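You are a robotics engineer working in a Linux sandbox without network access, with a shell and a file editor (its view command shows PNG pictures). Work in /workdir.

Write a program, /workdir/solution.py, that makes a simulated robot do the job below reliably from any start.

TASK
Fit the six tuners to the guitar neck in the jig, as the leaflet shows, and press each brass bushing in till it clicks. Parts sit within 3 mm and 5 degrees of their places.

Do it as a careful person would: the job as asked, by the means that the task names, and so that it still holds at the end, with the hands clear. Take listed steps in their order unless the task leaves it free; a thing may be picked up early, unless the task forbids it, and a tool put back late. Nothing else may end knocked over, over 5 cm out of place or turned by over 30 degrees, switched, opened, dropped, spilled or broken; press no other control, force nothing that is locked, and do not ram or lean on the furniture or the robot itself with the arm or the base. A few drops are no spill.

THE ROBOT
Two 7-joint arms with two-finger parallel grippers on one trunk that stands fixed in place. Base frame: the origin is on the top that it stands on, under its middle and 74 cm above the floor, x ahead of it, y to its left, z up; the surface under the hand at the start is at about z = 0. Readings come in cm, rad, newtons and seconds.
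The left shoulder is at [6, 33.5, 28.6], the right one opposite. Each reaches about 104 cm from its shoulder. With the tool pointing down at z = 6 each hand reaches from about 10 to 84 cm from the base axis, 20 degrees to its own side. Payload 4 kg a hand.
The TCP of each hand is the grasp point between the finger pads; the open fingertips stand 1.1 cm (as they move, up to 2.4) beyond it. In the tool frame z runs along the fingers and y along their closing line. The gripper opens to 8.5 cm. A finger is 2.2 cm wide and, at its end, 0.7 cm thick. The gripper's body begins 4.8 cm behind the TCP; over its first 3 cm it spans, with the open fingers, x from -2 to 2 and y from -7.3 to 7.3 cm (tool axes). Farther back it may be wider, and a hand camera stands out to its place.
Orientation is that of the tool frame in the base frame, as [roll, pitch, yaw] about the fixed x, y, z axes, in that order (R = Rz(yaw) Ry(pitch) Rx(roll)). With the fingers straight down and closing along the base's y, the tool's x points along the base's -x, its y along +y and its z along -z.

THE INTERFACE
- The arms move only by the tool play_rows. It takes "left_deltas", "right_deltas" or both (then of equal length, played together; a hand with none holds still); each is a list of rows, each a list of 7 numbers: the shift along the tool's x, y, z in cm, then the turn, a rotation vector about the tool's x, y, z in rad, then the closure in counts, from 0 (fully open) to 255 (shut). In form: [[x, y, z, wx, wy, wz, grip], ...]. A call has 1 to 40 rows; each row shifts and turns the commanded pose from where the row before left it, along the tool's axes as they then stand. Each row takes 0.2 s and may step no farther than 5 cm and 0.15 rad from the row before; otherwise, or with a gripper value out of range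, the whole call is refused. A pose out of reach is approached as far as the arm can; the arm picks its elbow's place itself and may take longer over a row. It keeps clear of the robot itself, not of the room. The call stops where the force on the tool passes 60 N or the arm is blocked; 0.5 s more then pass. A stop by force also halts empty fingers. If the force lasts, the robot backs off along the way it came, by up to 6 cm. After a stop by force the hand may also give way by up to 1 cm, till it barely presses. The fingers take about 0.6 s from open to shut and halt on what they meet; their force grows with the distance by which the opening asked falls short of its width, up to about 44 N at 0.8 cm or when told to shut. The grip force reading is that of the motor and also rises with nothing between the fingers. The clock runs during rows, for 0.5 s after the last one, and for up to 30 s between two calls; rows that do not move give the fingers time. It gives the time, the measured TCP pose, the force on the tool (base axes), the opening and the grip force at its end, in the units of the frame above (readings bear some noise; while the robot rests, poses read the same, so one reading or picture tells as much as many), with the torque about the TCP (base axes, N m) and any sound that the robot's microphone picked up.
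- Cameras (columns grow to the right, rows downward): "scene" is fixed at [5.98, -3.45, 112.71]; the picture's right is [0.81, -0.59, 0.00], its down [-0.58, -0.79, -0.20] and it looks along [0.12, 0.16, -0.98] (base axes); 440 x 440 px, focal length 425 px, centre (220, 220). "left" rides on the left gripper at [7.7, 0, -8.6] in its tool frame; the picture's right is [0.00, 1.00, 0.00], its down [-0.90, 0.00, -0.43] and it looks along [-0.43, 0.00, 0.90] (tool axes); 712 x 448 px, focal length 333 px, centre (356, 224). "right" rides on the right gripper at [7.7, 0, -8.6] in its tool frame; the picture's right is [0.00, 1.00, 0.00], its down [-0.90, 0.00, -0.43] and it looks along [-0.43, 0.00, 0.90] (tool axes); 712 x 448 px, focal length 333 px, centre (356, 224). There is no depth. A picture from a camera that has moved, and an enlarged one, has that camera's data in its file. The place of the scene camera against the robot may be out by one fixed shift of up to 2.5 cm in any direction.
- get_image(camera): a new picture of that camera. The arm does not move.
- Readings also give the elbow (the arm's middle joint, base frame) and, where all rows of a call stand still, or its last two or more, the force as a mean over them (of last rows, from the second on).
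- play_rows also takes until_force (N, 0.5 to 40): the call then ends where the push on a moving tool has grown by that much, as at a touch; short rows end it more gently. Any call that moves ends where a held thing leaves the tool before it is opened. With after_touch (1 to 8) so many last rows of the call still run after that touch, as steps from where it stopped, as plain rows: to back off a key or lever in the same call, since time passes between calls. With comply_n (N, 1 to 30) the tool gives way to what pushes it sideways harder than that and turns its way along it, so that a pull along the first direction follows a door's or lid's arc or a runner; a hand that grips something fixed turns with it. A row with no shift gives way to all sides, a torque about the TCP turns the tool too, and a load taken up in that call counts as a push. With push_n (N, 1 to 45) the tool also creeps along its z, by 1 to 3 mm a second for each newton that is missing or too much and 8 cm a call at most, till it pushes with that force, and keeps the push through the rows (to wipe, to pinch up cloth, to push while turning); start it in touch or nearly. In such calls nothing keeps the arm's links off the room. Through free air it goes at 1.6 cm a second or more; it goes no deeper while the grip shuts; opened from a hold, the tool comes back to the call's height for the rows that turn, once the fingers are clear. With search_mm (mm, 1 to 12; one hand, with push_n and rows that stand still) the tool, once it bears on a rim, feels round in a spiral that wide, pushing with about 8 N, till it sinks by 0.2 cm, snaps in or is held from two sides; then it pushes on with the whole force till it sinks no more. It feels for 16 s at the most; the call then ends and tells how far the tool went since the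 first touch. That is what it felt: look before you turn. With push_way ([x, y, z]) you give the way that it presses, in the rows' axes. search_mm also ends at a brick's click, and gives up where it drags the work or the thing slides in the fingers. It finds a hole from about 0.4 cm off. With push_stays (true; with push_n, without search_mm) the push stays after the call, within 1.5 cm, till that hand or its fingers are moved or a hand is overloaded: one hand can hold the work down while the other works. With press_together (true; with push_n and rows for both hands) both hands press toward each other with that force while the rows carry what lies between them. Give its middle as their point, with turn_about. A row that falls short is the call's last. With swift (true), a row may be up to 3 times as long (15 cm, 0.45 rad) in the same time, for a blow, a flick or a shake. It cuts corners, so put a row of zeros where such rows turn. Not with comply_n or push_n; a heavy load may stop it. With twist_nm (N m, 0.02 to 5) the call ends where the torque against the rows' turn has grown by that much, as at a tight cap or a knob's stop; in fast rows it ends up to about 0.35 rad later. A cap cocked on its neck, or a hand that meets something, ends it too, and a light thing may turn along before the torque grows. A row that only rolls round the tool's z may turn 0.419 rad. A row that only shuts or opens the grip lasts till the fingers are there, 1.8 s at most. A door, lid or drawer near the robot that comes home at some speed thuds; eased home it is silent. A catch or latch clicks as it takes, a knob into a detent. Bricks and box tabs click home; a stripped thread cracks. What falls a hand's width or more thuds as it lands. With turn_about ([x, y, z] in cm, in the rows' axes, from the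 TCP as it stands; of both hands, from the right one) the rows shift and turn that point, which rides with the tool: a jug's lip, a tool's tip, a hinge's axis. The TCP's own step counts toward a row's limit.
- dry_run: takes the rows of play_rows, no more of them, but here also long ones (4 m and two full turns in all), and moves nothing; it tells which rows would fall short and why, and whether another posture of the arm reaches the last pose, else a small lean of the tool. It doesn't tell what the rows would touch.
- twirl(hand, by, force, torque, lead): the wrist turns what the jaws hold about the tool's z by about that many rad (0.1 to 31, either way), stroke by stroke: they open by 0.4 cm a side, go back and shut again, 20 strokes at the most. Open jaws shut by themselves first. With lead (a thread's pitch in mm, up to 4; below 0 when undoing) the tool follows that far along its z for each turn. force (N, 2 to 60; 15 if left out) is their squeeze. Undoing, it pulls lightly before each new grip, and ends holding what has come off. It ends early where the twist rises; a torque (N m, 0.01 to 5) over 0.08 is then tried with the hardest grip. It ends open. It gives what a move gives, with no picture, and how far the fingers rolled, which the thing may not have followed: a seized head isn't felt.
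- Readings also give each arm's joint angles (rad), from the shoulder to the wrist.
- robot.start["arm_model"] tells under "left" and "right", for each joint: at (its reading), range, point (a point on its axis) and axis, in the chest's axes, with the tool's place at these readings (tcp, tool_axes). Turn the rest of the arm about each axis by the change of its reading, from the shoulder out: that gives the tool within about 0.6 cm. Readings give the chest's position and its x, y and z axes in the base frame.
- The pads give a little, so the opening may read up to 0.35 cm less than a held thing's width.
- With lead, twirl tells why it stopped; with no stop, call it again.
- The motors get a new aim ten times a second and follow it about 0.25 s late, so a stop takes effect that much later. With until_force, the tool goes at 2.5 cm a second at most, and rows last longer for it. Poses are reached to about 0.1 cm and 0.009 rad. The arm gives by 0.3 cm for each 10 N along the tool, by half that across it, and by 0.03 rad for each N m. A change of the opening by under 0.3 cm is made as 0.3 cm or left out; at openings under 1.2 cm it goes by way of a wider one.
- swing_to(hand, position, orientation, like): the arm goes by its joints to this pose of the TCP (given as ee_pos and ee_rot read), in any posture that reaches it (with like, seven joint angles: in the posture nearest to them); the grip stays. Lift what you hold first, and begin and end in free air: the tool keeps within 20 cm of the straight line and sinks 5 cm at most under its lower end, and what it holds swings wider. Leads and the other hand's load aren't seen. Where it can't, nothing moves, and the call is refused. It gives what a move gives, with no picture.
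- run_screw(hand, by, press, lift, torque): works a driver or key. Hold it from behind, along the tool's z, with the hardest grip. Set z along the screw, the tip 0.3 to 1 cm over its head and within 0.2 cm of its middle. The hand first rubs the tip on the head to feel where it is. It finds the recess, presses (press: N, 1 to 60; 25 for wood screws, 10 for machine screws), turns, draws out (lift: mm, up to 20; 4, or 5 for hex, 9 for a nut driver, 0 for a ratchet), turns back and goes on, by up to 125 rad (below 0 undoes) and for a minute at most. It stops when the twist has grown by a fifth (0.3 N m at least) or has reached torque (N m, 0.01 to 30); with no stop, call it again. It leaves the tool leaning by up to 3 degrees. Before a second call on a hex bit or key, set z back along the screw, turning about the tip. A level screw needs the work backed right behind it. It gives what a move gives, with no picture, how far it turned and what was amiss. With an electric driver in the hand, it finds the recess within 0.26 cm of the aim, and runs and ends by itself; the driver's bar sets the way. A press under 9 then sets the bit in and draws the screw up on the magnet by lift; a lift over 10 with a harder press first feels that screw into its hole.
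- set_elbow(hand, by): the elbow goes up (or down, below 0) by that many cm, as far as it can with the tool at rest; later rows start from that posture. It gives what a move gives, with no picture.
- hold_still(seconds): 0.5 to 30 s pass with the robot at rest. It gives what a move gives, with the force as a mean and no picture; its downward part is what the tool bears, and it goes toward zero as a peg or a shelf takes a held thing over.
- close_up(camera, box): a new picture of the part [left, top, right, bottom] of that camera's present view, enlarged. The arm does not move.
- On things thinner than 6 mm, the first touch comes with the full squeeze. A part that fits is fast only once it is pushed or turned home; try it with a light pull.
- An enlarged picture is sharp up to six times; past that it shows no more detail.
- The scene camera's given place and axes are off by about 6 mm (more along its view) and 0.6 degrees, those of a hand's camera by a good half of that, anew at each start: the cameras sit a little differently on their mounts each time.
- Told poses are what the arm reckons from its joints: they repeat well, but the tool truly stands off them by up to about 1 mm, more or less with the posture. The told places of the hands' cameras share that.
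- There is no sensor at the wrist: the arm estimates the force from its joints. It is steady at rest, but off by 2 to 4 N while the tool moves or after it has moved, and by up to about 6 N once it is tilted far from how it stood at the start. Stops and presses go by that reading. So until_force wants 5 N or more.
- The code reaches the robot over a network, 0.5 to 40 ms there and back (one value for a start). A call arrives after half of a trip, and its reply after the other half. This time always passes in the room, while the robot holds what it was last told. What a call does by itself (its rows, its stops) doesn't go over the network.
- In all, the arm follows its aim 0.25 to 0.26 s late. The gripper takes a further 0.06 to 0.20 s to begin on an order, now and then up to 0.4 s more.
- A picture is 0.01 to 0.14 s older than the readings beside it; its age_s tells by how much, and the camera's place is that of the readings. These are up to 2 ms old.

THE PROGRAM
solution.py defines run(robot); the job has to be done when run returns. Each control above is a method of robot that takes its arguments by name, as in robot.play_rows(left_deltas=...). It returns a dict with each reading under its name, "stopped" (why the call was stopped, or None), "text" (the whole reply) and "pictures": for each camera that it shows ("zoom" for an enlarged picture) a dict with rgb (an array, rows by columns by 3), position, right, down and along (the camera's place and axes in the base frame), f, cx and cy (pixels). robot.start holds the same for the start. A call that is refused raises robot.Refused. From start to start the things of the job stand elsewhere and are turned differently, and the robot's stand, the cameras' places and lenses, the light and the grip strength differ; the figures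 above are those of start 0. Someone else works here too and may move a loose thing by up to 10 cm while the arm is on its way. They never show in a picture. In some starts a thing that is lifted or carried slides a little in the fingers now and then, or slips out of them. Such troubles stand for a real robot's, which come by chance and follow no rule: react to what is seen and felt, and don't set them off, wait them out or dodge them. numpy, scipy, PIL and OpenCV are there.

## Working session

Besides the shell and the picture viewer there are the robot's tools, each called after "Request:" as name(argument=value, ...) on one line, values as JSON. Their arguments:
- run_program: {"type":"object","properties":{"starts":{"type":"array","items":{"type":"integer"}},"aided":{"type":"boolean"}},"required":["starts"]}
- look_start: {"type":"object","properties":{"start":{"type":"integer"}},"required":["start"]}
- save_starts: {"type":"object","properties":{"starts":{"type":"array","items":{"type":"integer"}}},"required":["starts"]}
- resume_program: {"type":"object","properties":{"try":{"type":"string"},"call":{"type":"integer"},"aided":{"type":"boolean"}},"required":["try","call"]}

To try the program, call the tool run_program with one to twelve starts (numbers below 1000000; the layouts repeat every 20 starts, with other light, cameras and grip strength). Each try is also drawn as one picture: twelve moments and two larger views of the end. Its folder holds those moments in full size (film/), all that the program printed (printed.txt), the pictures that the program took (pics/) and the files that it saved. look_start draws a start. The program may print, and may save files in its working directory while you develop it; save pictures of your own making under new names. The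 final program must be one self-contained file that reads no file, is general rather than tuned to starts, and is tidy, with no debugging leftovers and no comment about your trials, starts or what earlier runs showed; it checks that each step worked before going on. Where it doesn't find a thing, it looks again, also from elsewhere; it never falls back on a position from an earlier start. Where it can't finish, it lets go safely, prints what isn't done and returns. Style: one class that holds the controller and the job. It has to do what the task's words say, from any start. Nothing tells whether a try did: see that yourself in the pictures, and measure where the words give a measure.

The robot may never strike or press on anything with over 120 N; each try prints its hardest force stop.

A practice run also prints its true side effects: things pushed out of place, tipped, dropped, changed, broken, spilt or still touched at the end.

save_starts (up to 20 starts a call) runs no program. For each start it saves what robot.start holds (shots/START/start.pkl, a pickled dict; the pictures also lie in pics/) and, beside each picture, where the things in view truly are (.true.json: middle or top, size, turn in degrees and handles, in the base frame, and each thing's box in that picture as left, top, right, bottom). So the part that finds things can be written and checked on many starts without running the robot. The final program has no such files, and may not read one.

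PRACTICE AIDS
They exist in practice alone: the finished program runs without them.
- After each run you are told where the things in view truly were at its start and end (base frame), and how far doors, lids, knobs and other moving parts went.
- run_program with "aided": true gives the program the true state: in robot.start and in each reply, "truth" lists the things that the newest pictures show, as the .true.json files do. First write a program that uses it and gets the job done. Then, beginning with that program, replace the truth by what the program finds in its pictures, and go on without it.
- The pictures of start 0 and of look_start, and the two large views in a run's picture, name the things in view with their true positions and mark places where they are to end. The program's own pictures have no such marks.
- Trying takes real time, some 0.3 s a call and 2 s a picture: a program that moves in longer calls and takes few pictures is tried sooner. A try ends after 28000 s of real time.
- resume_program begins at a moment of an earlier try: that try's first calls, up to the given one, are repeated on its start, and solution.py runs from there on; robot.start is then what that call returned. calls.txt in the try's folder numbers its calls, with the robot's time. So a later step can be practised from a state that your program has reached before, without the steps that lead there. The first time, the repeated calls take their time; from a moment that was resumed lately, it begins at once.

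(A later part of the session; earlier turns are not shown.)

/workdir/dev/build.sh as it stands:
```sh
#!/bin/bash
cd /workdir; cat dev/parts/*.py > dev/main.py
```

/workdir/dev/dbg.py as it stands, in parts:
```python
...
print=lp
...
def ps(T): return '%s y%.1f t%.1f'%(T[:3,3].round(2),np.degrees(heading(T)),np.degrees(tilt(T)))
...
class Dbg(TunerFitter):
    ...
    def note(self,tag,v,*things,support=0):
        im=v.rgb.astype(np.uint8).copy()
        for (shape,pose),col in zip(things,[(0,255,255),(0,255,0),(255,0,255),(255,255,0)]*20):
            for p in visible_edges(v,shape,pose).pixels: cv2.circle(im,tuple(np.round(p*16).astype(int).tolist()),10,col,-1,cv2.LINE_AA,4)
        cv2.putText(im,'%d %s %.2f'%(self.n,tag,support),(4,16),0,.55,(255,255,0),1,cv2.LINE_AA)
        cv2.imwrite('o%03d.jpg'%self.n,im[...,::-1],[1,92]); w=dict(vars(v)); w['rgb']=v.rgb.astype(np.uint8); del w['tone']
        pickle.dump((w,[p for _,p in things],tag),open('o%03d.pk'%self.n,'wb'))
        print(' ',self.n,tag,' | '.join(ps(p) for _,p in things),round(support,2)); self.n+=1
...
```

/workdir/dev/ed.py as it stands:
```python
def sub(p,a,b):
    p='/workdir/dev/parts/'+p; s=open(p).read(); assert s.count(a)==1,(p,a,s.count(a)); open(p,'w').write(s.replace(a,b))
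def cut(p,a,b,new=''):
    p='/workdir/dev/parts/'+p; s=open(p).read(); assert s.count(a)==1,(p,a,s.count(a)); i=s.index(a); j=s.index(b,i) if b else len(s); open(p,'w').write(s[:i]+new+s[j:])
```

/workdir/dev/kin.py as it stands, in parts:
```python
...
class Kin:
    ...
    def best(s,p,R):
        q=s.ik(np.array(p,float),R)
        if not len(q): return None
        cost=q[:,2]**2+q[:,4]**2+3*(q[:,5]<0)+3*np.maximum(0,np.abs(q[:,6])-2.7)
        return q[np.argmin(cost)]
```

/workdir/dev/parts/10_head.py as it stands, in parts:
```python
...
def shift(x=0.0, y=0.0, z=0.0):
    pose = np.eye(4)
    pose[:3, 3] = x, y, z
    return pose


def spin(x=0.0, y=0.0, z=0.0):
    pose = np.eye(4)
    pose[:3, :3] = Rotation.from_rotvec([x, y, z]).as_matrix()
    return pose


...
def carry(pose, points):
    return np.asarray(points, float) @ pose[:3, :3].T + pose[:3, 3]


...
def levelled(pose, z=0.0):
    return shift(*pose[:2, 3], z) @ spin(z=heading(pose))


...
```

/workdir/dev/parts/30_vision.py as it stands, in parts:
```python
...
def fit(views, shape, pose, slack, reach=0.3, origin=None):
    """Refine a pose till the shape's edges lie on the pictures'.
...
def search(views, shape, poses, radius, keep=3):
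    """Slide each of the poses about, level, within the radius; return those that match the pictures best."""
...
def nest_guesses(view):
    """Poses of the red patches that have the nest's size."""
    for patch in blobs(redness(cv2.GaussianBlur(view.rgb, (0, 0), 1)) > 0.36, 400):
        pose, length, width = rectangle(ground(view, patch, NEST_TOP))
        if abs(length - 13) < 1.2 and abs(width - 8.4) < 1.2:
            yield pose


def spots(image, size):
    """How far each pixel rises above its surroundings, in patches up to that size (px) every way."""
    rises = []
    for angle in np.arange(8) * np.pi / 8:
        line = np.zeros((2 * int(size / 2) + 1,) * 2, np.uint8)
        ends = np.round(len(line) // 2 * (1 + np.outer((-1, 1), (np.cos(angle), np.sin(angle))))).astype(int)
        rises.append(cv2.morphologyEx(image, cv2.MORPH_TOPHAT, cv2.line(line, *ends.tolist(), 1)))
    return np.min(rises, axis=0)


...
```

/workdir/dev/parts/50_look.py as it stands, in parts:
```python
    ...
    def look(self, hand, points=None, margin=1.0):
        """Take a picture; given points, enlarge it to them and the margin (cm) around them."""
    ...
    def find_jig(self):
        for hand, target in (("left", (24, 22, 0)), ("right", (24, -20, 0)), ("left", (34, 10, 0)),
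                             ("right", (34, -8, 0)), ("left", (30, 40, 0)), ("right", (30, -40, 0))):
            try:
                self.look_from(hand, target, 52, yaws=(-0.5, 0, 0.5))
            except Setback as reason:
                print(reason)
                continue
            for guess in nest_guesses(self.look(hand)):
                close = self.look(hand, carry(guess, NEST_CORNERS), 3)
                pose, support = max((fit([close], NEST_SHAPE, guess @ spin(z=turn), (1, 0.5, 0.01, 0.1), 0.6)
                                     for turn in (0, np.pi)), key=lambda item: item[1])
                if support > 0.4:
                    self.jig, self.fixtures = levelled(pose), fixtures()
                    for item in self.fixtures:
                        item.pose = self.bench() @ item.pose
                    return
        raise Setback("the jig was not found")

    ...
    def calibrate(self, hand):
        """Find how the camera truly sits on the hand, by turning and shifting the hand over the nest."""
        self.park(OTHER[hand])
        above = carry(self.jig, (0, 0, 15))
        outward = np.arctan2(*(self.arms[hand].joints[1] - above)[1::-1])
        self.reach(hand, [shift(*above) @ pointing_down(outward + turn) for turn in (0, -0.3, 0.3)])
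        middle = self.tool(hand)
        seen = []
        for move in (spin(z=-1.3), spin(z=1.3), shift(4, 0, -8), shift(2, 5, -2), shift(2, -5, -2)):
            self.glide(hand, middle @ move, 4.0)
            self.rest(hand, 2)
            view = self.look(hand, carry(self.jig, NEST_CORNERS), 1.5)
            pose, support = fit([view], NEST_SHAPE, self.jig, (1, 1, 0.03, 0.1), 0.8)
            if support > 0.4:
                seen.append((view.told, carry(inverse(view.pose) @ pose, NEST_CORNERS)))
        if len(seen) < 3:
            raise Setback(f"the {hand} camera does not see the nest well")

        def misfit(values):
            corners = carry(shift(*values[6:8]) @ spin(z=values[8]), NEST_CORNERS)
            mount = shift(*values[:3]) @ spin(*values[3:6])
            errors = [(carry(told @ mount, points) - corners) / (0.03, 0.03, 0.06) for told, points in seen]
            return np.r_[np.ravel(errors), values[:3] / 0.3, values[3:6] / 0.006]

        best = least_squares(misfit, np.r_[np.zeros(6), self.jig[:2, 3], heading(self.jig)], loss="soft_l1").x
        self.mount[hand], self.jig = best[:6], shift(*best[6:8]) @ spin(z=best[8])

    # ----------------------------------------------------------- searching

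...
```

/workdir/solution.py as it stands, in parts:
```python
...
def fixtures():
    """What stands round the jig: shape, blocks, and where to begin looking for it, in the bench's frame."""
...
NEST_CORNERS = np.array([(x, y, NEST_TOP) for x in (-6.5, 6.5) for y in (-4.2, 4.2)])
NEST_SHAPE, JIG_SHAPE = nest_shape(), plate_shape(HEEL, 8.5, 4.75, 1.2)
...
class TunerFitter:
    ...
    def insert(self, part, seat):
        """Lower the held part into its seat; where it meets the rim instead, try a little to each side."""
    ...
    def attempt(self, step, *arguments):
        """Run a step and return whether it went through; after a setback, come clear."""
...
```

```bash
cd /workdir && cp -r dev/parts dev/parts_old6 && sed -n 52,80p dev/parts/65_neck.py && cat > /tmp/e1.py <<'E'
from ed import *
cut('50_look.py','''            for guess in nest_guesses(self.look(hand)):''','''                if support > 0.4:
                    self.jig''','''            wide = self.look(hand)
            for guess in nest_guesses(wide):
                pose, support = settle_jig(wide, self.look(hand, carry(guess, NEST_CORNERS), 3), guess)
''')
sub('50_look.py','''            view = self.look(hand, carry(self.jig, NEST_CORNERS), 1.5)
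            pose, support = fit([view], NEST_SHAPE, self.jig, (1, 1, 0.03, 0.1), 0.8)
''','''            view = self.look(hand, carry(self.jig, NEST_CORNERS), 2.0)
            guesses = [self.jig, *search([view], NEST_SHAPE, [self.jig], 3.0)]
            pose, support = max((fit([view], NEST_SHAPE, guess, (1, 1, 0.03, 0.1), 0.8) for guess in guesses),
                                key=lambda item: item[1])
            self.note("calibrate", view, (NEST_SHAPE, pose), (NEST_SHAPE, self.jig), support=support)  #D
''')
sub('50_look.py','''        self.mount[hand], self.jig = best[:6], shift(*best[6:8]) @ spin(z=best[8])
''','''        self.mount[hand], self.jig = best[:6], shift(*best[6:8]) @ spin(z=best[8])
        print("  mount", hand, best.round(4), len(seen), np.abs(misfit(best)).max().round(1))  #D
''')
sub('30_vision.py','''def spots(image, size):''','''def settle_jig(wide, close, guess):
    """Refine the nest's pose; its pockets and the board under it tell which way round the jig stands."""
    def merit(item):
        return item[1] + fit([wide], JIG_SHAPE, item[0], (0.3, 0.05, 0.002, 0.02), 0.5)[1]

    fits = [fit([close], NEST_SHAPE, guess @ spin(z=turn), (1, 0.5, 0.01, 0.1), 0.6) for turn in (0, np.pi)]
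    print("  jig", [(ps(p), round(s, 2), round(merit((levelled(p), 0)), 2)) for p, s in fits])  #D
    return max(((levelled(pose), support) for pose, support in fits), key=merit)


def spots(image, size):''')
sub('50_look.py','self.jig, self.fixtures = levelled(pose), fixtures()','self.jig, self.fixtures = pose, fixtures()')
E
dev/pd /tmp/e1.py && sh dev/build.sh && cat > dev/wrap_cal.py <<'E'
import sys
sys.path.insert(0,'/workdir/dev')
from dbg import *
def run(robot):
    j=Dbg(robot)
    for step in ((j.find_jig,), (j.calibrate, "left"), (j.calibrate, "right")): j.attempt(*step)
E
grep -n "def levelled" -A4 dev/parts/10_head.py; cp dev/wrap_full.py solution.py
```

```text
        """Bring the camera over the nest and check the tuners; return the jig's pose as that camera has it."""
        self.set_opening(watcher, FULL_OPENING)
        for yaws in ((0, np.pi), (0.4, -0.4, 2.75, -2.75), (0.8, -0.8, 2.35, -2.35, 1.57, -1.57)):
            try:
                self.look_from(watcher, carry(self.jig, (-3, 0, 7)), 26, yaws=yaws)
                break
            except Setback:
                if self.held is None or len(yaws) > 4:
                    raise
        things = [(part.kind.shape, part.pose) for part in self.known(TUNER)]
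        wide, close = self.look(watcher), self.look(watcher, carry(self.jig, NEST_CORNERS), 2.5)
        nest, support = fit([covered_by(close, *things)], NEST_SHAPE, self.jig, (0.3, 0.05, 0.002, 0.02), 0.3)
        board, backing = fit([wide], JIG_SHAPE, nest, (0.05, 0.02, 0.001, 0.01), 0.3)
        self.note("jig", wide, (NEST_SHAPE, nest), (JIG_SHAPE, board), support=backing)  #D
        if support < 0.35:
            raise Setback("the jig is not seen clearly")
        jig = shift(*nest[:3, 3]) @ spin(z=heading(board if backing > 0.4 else nest))
        self.check_tuners(close, jig)
        return jig

    def watch_neck(self, watcher, pose):
        """Where the neck is that should be near the pose."""
        views = [self.look(watcher), self.look(watcher, carry(pose, HEAD_SHAPE.edges[:, :3]), 2)]
        fits = [fit(views, NECK.shape, pose, (0.5, 0.3, 0.02, 0.02), 0.6)]
        if fits[0][1] < 0.55:
            dips = [pose @ shift(NECK_BALANCE) @ spin(y=dip) @ shift(-NECK_BALANCE)
                    for dip in np.linspace(-0.12, 0.12, 7)]
            fits.append(locate(views, NECK.shape, dips, 3, (0.5, 0.5, 0.03, 0.02)))
        pose, support = max(fits, key=lambda item: item[1])
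95:def levelled(pose, z=0.0):
96-    return shift(*pose[:2, 3], z) @ spin(z=heading(pose))
97-
98-
99-def rolled_like(pose, model):
```

Request:
run_program(starts=[52,51,60,61])

```text
start 52: the program ran to its end; ended at 773 s after 437 calls; force stops 0; side effects: none; picture: runs/047_start52/film.png
truly, at the start (base frame, cm): fretted guitar neck middle [48.4, -5.0, 1.4], turned -88.0 degrees; tuner middle [36.6, 35.5, 1.9], turned -90.0 degrees; tuner middle [45.3, 38.5, 1.9], turned -90.0 degrees; tuner middle [58.2, 40.9, 1.9], turned 63.0 degrees; tuner middle [46.5, 46.0, 1.9], turned 34.0 degrees; tuner middle [32.5, 46.5, 1.9], turned 76.0 degrees; tuner middle [56.6, 50.7, 1.9], turned -28.0 degrees; brass bushing middle [58.1, 12.9, 0.6], turned 43.0 degrees; brass bushing middle [19.9, 29.1, 0.6], turned -119.0 degrees; brass bushing middle [16.2, 27.2, 0.6], turned 125.0 degrees; brass bushing middle [22.2, 24.3, 0.6], turned 117.0 degrees; nut blanks carton middle [70.2, 47.0, 4.2], turned -93.0 degrees; fret wire carton middle [70.2, 65.0, 4.2], turned -88.0 degrees; leaflet middle [71.2, 7.9, 13.3], turned -90.0 degrees
truly, at the end (base frame, cm): fretted guitar neck middle [37.2, 1.5, 4.5], turned -90.0 degrees; tuner middle [33.4, 22.0, 3.9], turned -90.0 degrees; tuner middle [33.7, 26.1, 3.9], turned -90.0 degrees; tuner middle [40.9, 26.0, 3.9], turned 90.0 degrees; tuner middle [41.0, 22.0, 3.9], turned 89.0 degrees; tuner middle [33.9, 30.1, 3.9], turned -90.0 degrees; tuner middle [40.7, 30.1, 3.9], turned 90.0 degrees; brass bushing middle [39.5, 22.1, 4.4], turned 72.0 degrees; brass bushing middle [35.2, 26.1, 4.4], turned -172.0 degrees; brass bushing middle [39.3, 26.1, 4.4], turned -64.0 degrees; brass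 bushing middle [35.4, 30.1, 4.4], turned 162.0 degrees; brass bushing middle [35.0, 22.1, 4.4], turned 75.0 degrees; brass bushing middle [39.1, 30.1, 4.4], turned -15.0 degrees
The job is done.

start 51: the program ran to its end; ended at 872 s after 474 calls; force stops 0; side effects: none; picture: runs/047_start51/film.png
truly, at the start (base frame, cm): fretted guitar neck middle [34.1, -26.1, 1.4], turned -90.0 degrees; tuner middle [7.2, 15.6, 1.9], turned 72.0 degrees; tuner middle [12.2, -2.5, 1.9], turned -39.0 degrees; tuner middle [35.7, 13.1, 1.9], turned -101.0 degrees; tuner middle [39.0, 28.2, 1.9], turned 117.0 degrees; tuner middle [18.4, 18.9, 1.9], turned 169.0 degrees; tuner middle [25.4, 16.3, 1.9], turned -49.0 degrees; brass bushing middle [41.5, -18.0, 0.6], turned -34.0 degrees; brass bushing middle [16.3, -42.5, 0.6], turned -97.0 degrees; brass bushing middle [14.3, -6.3, 0.6], turned -157.0 degrees; brass bushing middle [16.4, -19.6, 0.6], turned 10.0 degrees; brass bushing middle [15.4, -24.3, 0.6], turned 29.0 degrees; strap pins carton middle [55.2, -63.0, 21.0], turned -98.0 degrees; dots carton middle [55.2, -56.0, 4.2], turned -90.0 degrees; leaflet middle [55.6, -17.0, 13.3], turned -90.0 degrees; nut blanks carton middle [55.2, 22.0, 4.2], turned -93.0 degrees
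truly, at the end (base frame, cm): fretted guitar neck middle [22.2, -23.6, 4.5], turned -90.0 degrees; tuner middle [25.8, 1.0, 3.9], turned 90.0 degrees; tuner middle [18.4, -3.0, 3.9], turned -89.0 degrees; tuner middle [26.0, -3.0, 3.9], turned 90.0 degrees; tuner middle [25.6, 5.0, 3.9], turned 90.0 degrees; tuner middle [18.6, 1.0, 3.9], turned -90.0 degrees; tuner middle [18.8, 5.0, 3.9], turned -91.0 degrees; brass bushing middle [24.5, -3.0, 4.4], turned -8.0 degrees; brass bushing middle [24.3, 1.0, 4.4], turned -35.0 degrees; brass bushing middle [24.1, 5.0, 4.4], turned 128.0 degrees; brass bushing middle [20.0, -3.0, 4.4], turned 39.0 degrees; brass bushing middle [20.4, 5.0, 4.4], turned 19.0 degrees; brass bushing middle [20.2, 1.0, 4.4], turned -49.0 degrees
Setback: the bushing lies otherwise than was thought.
The job is done.

start 60: the program ran to its end; ended at 1071 s after 579 calls; force stops 0; side effects: none; picture: runs/047_start60/film.png
truly, at the start (base frame, cm): fretted guitar neck middle [44.2, -10.2, 1.4], turned -92.0 degrees; tuner middle [47.7, 37.3, 1.9], turned -159.0 degrees; tuner middle [26.2, 37.3, 1.9], turned 131.0 degrees; tuner middle [38.1, 39.3, 1.9], turned 45.0 degrees; tuner middle [58.3, 26.9, 1.9], turned -90.0 degrees; tuner middle [38.9, 31.6, 1.9], turned 60.0 degrees; tuner middle [42.8, 51.0, 1.9], turned 9.0 degrees; brass bushing middle [53.4, 22.9, 0.6], turned 84.0 degrees; brass bushing middle [26.1, -20.3, 0.6], turned 69.0 degrees; brass bushing middle [26.0, -12.1, 0.7], turned 88.0 degrees; nut blanks carton middle [65.2, 42.0, 4.2], turned -93.0 degrees; fret wire carton middle [65.2, 60.0, 4.2], turned -88.0 degrees; leaflet middle [66.2, -0.3, 13.3], turned -91.0 degrees
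truly, at the end (base frame, cm): fretted guitar neck middle [32.1, -3.5, 4.5], turned -90.0 degrees; tuner middle [36.0, 17.0, 3.9], turned 91.0 degrees; tuner middle [28.6, 21.0, 3.9], turned -90.0 degrees; tuner middle [28.8, 25.0, 3.9], turned -89.0 degrees; tuner middle [35.8, 21.1, 3.9], turned 91.0 degrees; tuner middle [28.4, 17.0, 3.9], turned -90.0 degrees; tuner middle [35.6, 25.1, 3.9], turned 90.0 degrees; brass bushing middle [30.1, 21.1, 4.4], turned 67.0 degrees; brass bushing middle [34.4, 17.0, 4.4], turned 163.0 degrees; brass bushing middle [30.3, 25.1, 4.4], turned 48.0 degrees; brass bushing middle [34.0, 25.1, 4.4], turned -67.0 degrees; brass bushing middle [34.2, 21.0, 4.4], turned 124.0 degrees; brass bushing middle [29.9, 17.1, 4.4], turned -65.0 degrees
Setback: the tuner slipped out of the fingers.
Setback: the bushing has moved.
Setback: the bushing lies otherwise than was thought.
REFUSED left [[ 1.372  1.201  0.195  0.661  0.129  0.826 -0.63 ]
 [ 1.044  1.233 -0.217  0.545 -0.121  0.816 -2.571]] it found no way there; nothing moved
The job is done.

start 61: the program ran to its end; ended at 1081 s after 533 calls; force stops 0; side effects: none; picture: runs/047_start61/film.png
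truly, at the start (base frame, cm): fretted guitar neck middle [55.4, -12.7, 1.4], turned -45.0 degrees; tuner middle [10.9, 18.9, 1.9], turned -26.0 degrees; tuner middle [18.0, -17.1, 1.9], turned 71.0 degrees; tuner middle [23.3, 6.5, 1.9], turned 145.0 degrees; tuner middle [16.8, 10.7, 1.9], turned 9.0 degrees; tuner middle [26.4, 15.4, 1.9], turned -164.0 degrees; tuner middle [25.1, 24.2, 1.9], turned -162.0 degrees; brass bushing middle [42.8, 9.2, 0.6], turned -118.0 degrees; brass bushing middle [47.4, -14.3, 0.6], turned 108.0 degrees; brass bushing middle [32.5, -30.4, 0.6], turned -78.0 degrees; brass bushing middle [36.6, -39.0, 0.6], turned 171.0 degrees; brass bushing middle [50.0, -39.0, 0.6], turned 38.0 degrees; leaflet middle [65.5, 6.0, 13.3], turned -45.0 degrees; nut blanks carton middle [37.6, 33.4, 4.2], turned -48.0 degrees
truly, at the end (base frame, cm): fretted guitar neck middle [46.5, -22.1, 4.5], turned -45.0 degrees; tuner middle [31.7, -2.2, 3.9], turned 135.0 degrees; tuner middle [29.3, -10.3, 3.9], turned -46.0 degrees; tuner middle [26.6, -7.3, 3.9], turned -45.0 degrees; tuner middle [28.7, 0.5, 3.9], turned 135.0 degrees; tuner middle [23.9, -4.3, 3.9], turned -45.0 degrees; tuner middle [34.7, -4.9, 3.9], turned 134.0 degrees; brass bushing middle [25.0, -3.2, 4.4], turned -120.0 degrees; brass bushing middle [27.7, -6.2, 4.4], turned 61.0 degrees; brass bushing middle [30.4, -9.2, 4.4], turned 68.0 degrees; brass bushing middle [33.6, -6.0, 4.4], turned -69.0 degrees; brass bushing middle [30.6, -3.3, 4.4], turned -154.0 degrees; brass bushing middle [27.6, -0.6, 4.4], turned 82.0 degrees; fret wire carton middle [24.9, 46.1, 4.2], turned -43.0 degrees
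Setback: the tuner slipped out of the fingers.
Setback: the tuner slipped out of the fingers.
Setback: the tuner slipped out of the fingers.
The job is done.
```

```bash
cd /workdir; for s in 52 51 60 61; do echo == $s; grep -E "^  jig|mount|calibrate" runs/047_start$s/log.txt | cut -c1-200; done; cp dev/wrap_cal.py solution.py
```

```text
== 52
  jig [('[37.7  25.39 -0.05] y90.2 t0.7', 0.75, 0.86), ('[37.69 25.39 -0.04] y-89.8 t0.8', 0.7, 0.41)]
  0 calibrate [36.67 26.38  0.05] y89.8 t0.7 | [37.7  25.39  0.  ] y90.2 t0.0 0.69
  1 calibrate [37.84 25.94  0.01] y89.9 t0.4 | [37.7  25.39  0.  ] y90.2 t0.0 0.71
  2 calibrate [37.41 26.62  0.03] y89.9 t0.4 | [37.7  25.39  0.  ] y90.2 t0.0 0.67
  3 calibrate [37.38 26.61  0.06] y89.9 t0.4 | [37.7  25.39  0.  ] y90.2 t0.0 0.65
  4 calibrate [37.38 26.57  0.01] y89.9 t0.5 | [37.7  25.39  0.  ] y90.2 t0.0 0.67
  mount left [ 0.5   -0.131 -0.038  0.001  0.004  0.003 37.191 25.99   1.568] 5 1.7
  5 calibrate [37.24 26.34 -0.09] y90.3 t0.4 | [37.19 25.99  0.  ] y89.8 t0.0 0.71
  6 calibrate [37.24 25.67 -0.09] y90.3 t0.1 | [37.19 25.99  0.  ] y89.8 t0.0 0.68
  7 calibrate [37.47 25.9  -0.14] y90.3 t0.1 | [37.19 25.99  0.  ] y89.8 t0.0 0.69
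  8 calibrate [37.46 26.02 -0.06] y90.2 t0.3 | [37.19 25.99  0.  ] y89.8 t0.0 0.66
  9 calibrate [37.51 26.05 -0.11] y90.3 t0.4 | [37.19 25.99  0.  ] y89.8 t0.0 0.71
  mount right [-0.319  0.21  -0.014  0.001 -0.     0.004 37.133 26.006  1.572] 5 1.1
== 51
  jig [('[21.83  0.92 -0.25] y89.8 t0.7', 0.7, 0.95), ('[21.83  0.93 -0.24] y-90.2 t0.7', 0.64, 0.33)]
  0 calibrate [22.3   0.87 -0.54] y89.8 t0.1 | [21.83  0.92  0.  ] y89.8 t0.0 0.71
  1 calibrate [22.08  1.04 -0.51] y89.7 t0.4 | [21.83  0.92  0.  ] y89.8 t0.0 0.74
  2 calibrate [22.16  0.88 -0.52] y89.8 t0.3 | [21.83  0.92  0.  ] y89.8 t0.0 0.72
  3 calibrate [22.13  0.9  -0.56] y89.8 t0.3 | [21.83  0.92  0.  ] y89.8 t0.0 0.72
  4 calibrate [22.08  0.87 -0.52] y89.8 t0.3 | [21.83  0.92  0.  ] y89.8 t0.0 0.7
  mount left [-0.168  0.293 -0.438 -0.001  0.003  0.002 22.204  0.999  1.566] 5 1.5
  5 calibrate [21.62  0.98  0.32] y89.9 t0.3 | [22.2  1.   0. ] y89.7 t0.0 0.71
  6 calibrate [22.67  1.23  0.33] y89.9 t0.2 | [22.2  1.   0. ] y89.7 t0.0 0.7
  7 calibrate [22.    1.58  0.33] y89.8 t0.7 | [22.2  1.   0. ] y89.7 t0.0 0.68
  8 calibrate [22.01  1.54  0.33] y89.8 t0.4 | [22.2  1.   0. ] y89.7 t0.0 0.69
  9 calibrate [22.06  1.53  0.3 ] y89.8 t0.6 | [22.2  1.   0. ] y89.7 t0.0 0.68
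  mount right [ 0.36   0.04   0.414 -0.004  0.005  0.003 22.18   0.963  1.568] 5 1.4
== 60
  jig [('[31.99 21.02 -0.05] y90.2 t0.2', 0.75, 0.89), ('[31.99 21.02 -0.04] y-89.8 t0.0', 0.69, 0.41)]
  0 calibrate [32.39 21.13 -0.1 ] y90.1 t0.5 | [31.99 21.02  0.  ] y90.2 t0.0 0.66
  1 calibrate [32.14 20.86 -0.15] y90.2 t0.1 | [31.99 21.02  0.  ] y90.2 t0.0 0.67
  2 calibrate [32.3  20.87 -0.1 ] y90.2 t0.5 | [31.99 21.02  0.  ] y90.2 t0.0 0.65
  3 calibrate [32.37 20.86 -0.05] y90.3 t0.5 | [31.99 21.02  0.  ] y90.2 t0.0 0.6
  4 calibrate [32.32 20.87 -0.1 ] y90.2 t0.2 | [31.99 21.02  0.  ] y90.2 t0.0 0.64
  mount left [ 0.02   0.23  -0.014  0.001 -0.001 -0.002 32.231 21.02   1.576] 5 1.8
  5 calibrate [32.12 20.85 -0.09] y89.9 t0.5 | [32.23 21.02  0.  ] y90.3 t0.0 0.74
  6 calibrate [32.03 21.25 -0.07] y89.8 t0.4 | [32.23 21.02  0.  ] y90.3 t0.0 0.71
  7 calibrate [31.91 21.07 -0.06] y89.8 t1.0 | [32.23 21.02  0.  ] y90.3 t0.0 0.72
  8 calibrate [31.87 21.03 -0.1 ] y89.8 t0.7 | [32.23 21.02  0.  ] y90.3 t0.0 0.71
  9 calibrate [31.93 20.96 -0.18] y89.9 t0.3 | [32.23 21.02  0.  ] y90.3 t0.0 0.75
  mount right [ 0.122 -0.195 -0.141 -0.006  0.003 -0.003 32.142 21.048  1.572] 5 2.5
== 61
  jig [('[29.25 -5.4  -0.38] y135.3 t0.3', 0.73, 0.94), ('[29.25 -5.39 -0.36] y-44.7 t0.3', 0.68, 0.29)]
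  0 calibrate [29.28 -4.35 -0.22] y135.3 t0.4 | [29.25 -5.4   0.  ] y135.3 t0.0 0.75
  1 calibrate [29.29 -5.23 -0.27] y135.2 t0.4 | [29.25 -5.4   0.  ] y135.3 t0.0 0.75
  2 calibrate [29.61 -4.77 -0.33] y135.3 t0.2 | [29.25 -5.4   0.  ] y135.3 t0.0 0.77
  3 calibrate [29.64 -4.76 -0.26] y135.3 t0.4 | [29.25 -5.4   0.  ] y135.3 t0.0 0.76
  4 calibrate [29.6  -4.76 -0.31] y135.2 t0.2 | [29.25 -5.4   0.  ] y135.3 t0.0 0.77
  mount left [ 0.434  0.124 -0.219 -0.003  0.     0.001 29.162 -4.776  2.361] 5 1.4
  5 calibrate [29.08 -5.26 -0.47] y134.8 t0.2 | [29.16 -4.78  0.  ] y135.3 t0.0 0.78
  6 calibrate [28.98 -4.22 -0.5 ] y134.8 t0.3 | [29.16 -4.78  0.  ] y135.3 t0.0 0.81
  7 calibrate [28.63 -4.73 -0.48] y134.8 t0.4 | [29.16 -4.78  0.  ] y135.3 t0.0 0.76
  8 calibrate [28.65 -4.75 -0.49] y134.8 t0.2 | [29.16 -4.78  0.  ] y135.3 t0.0 0.74
  9 calibrate [28.6  -4.75 -0.52] y134.8 t0.4 | [29.16 -4.78  0.  ] y135.3 t0.0 0.74
  mount right [ 0.144 -0.241 -0.648 -0.001  0.005 -0.003 29.169 -4.727  2.357] 5 2.2
```

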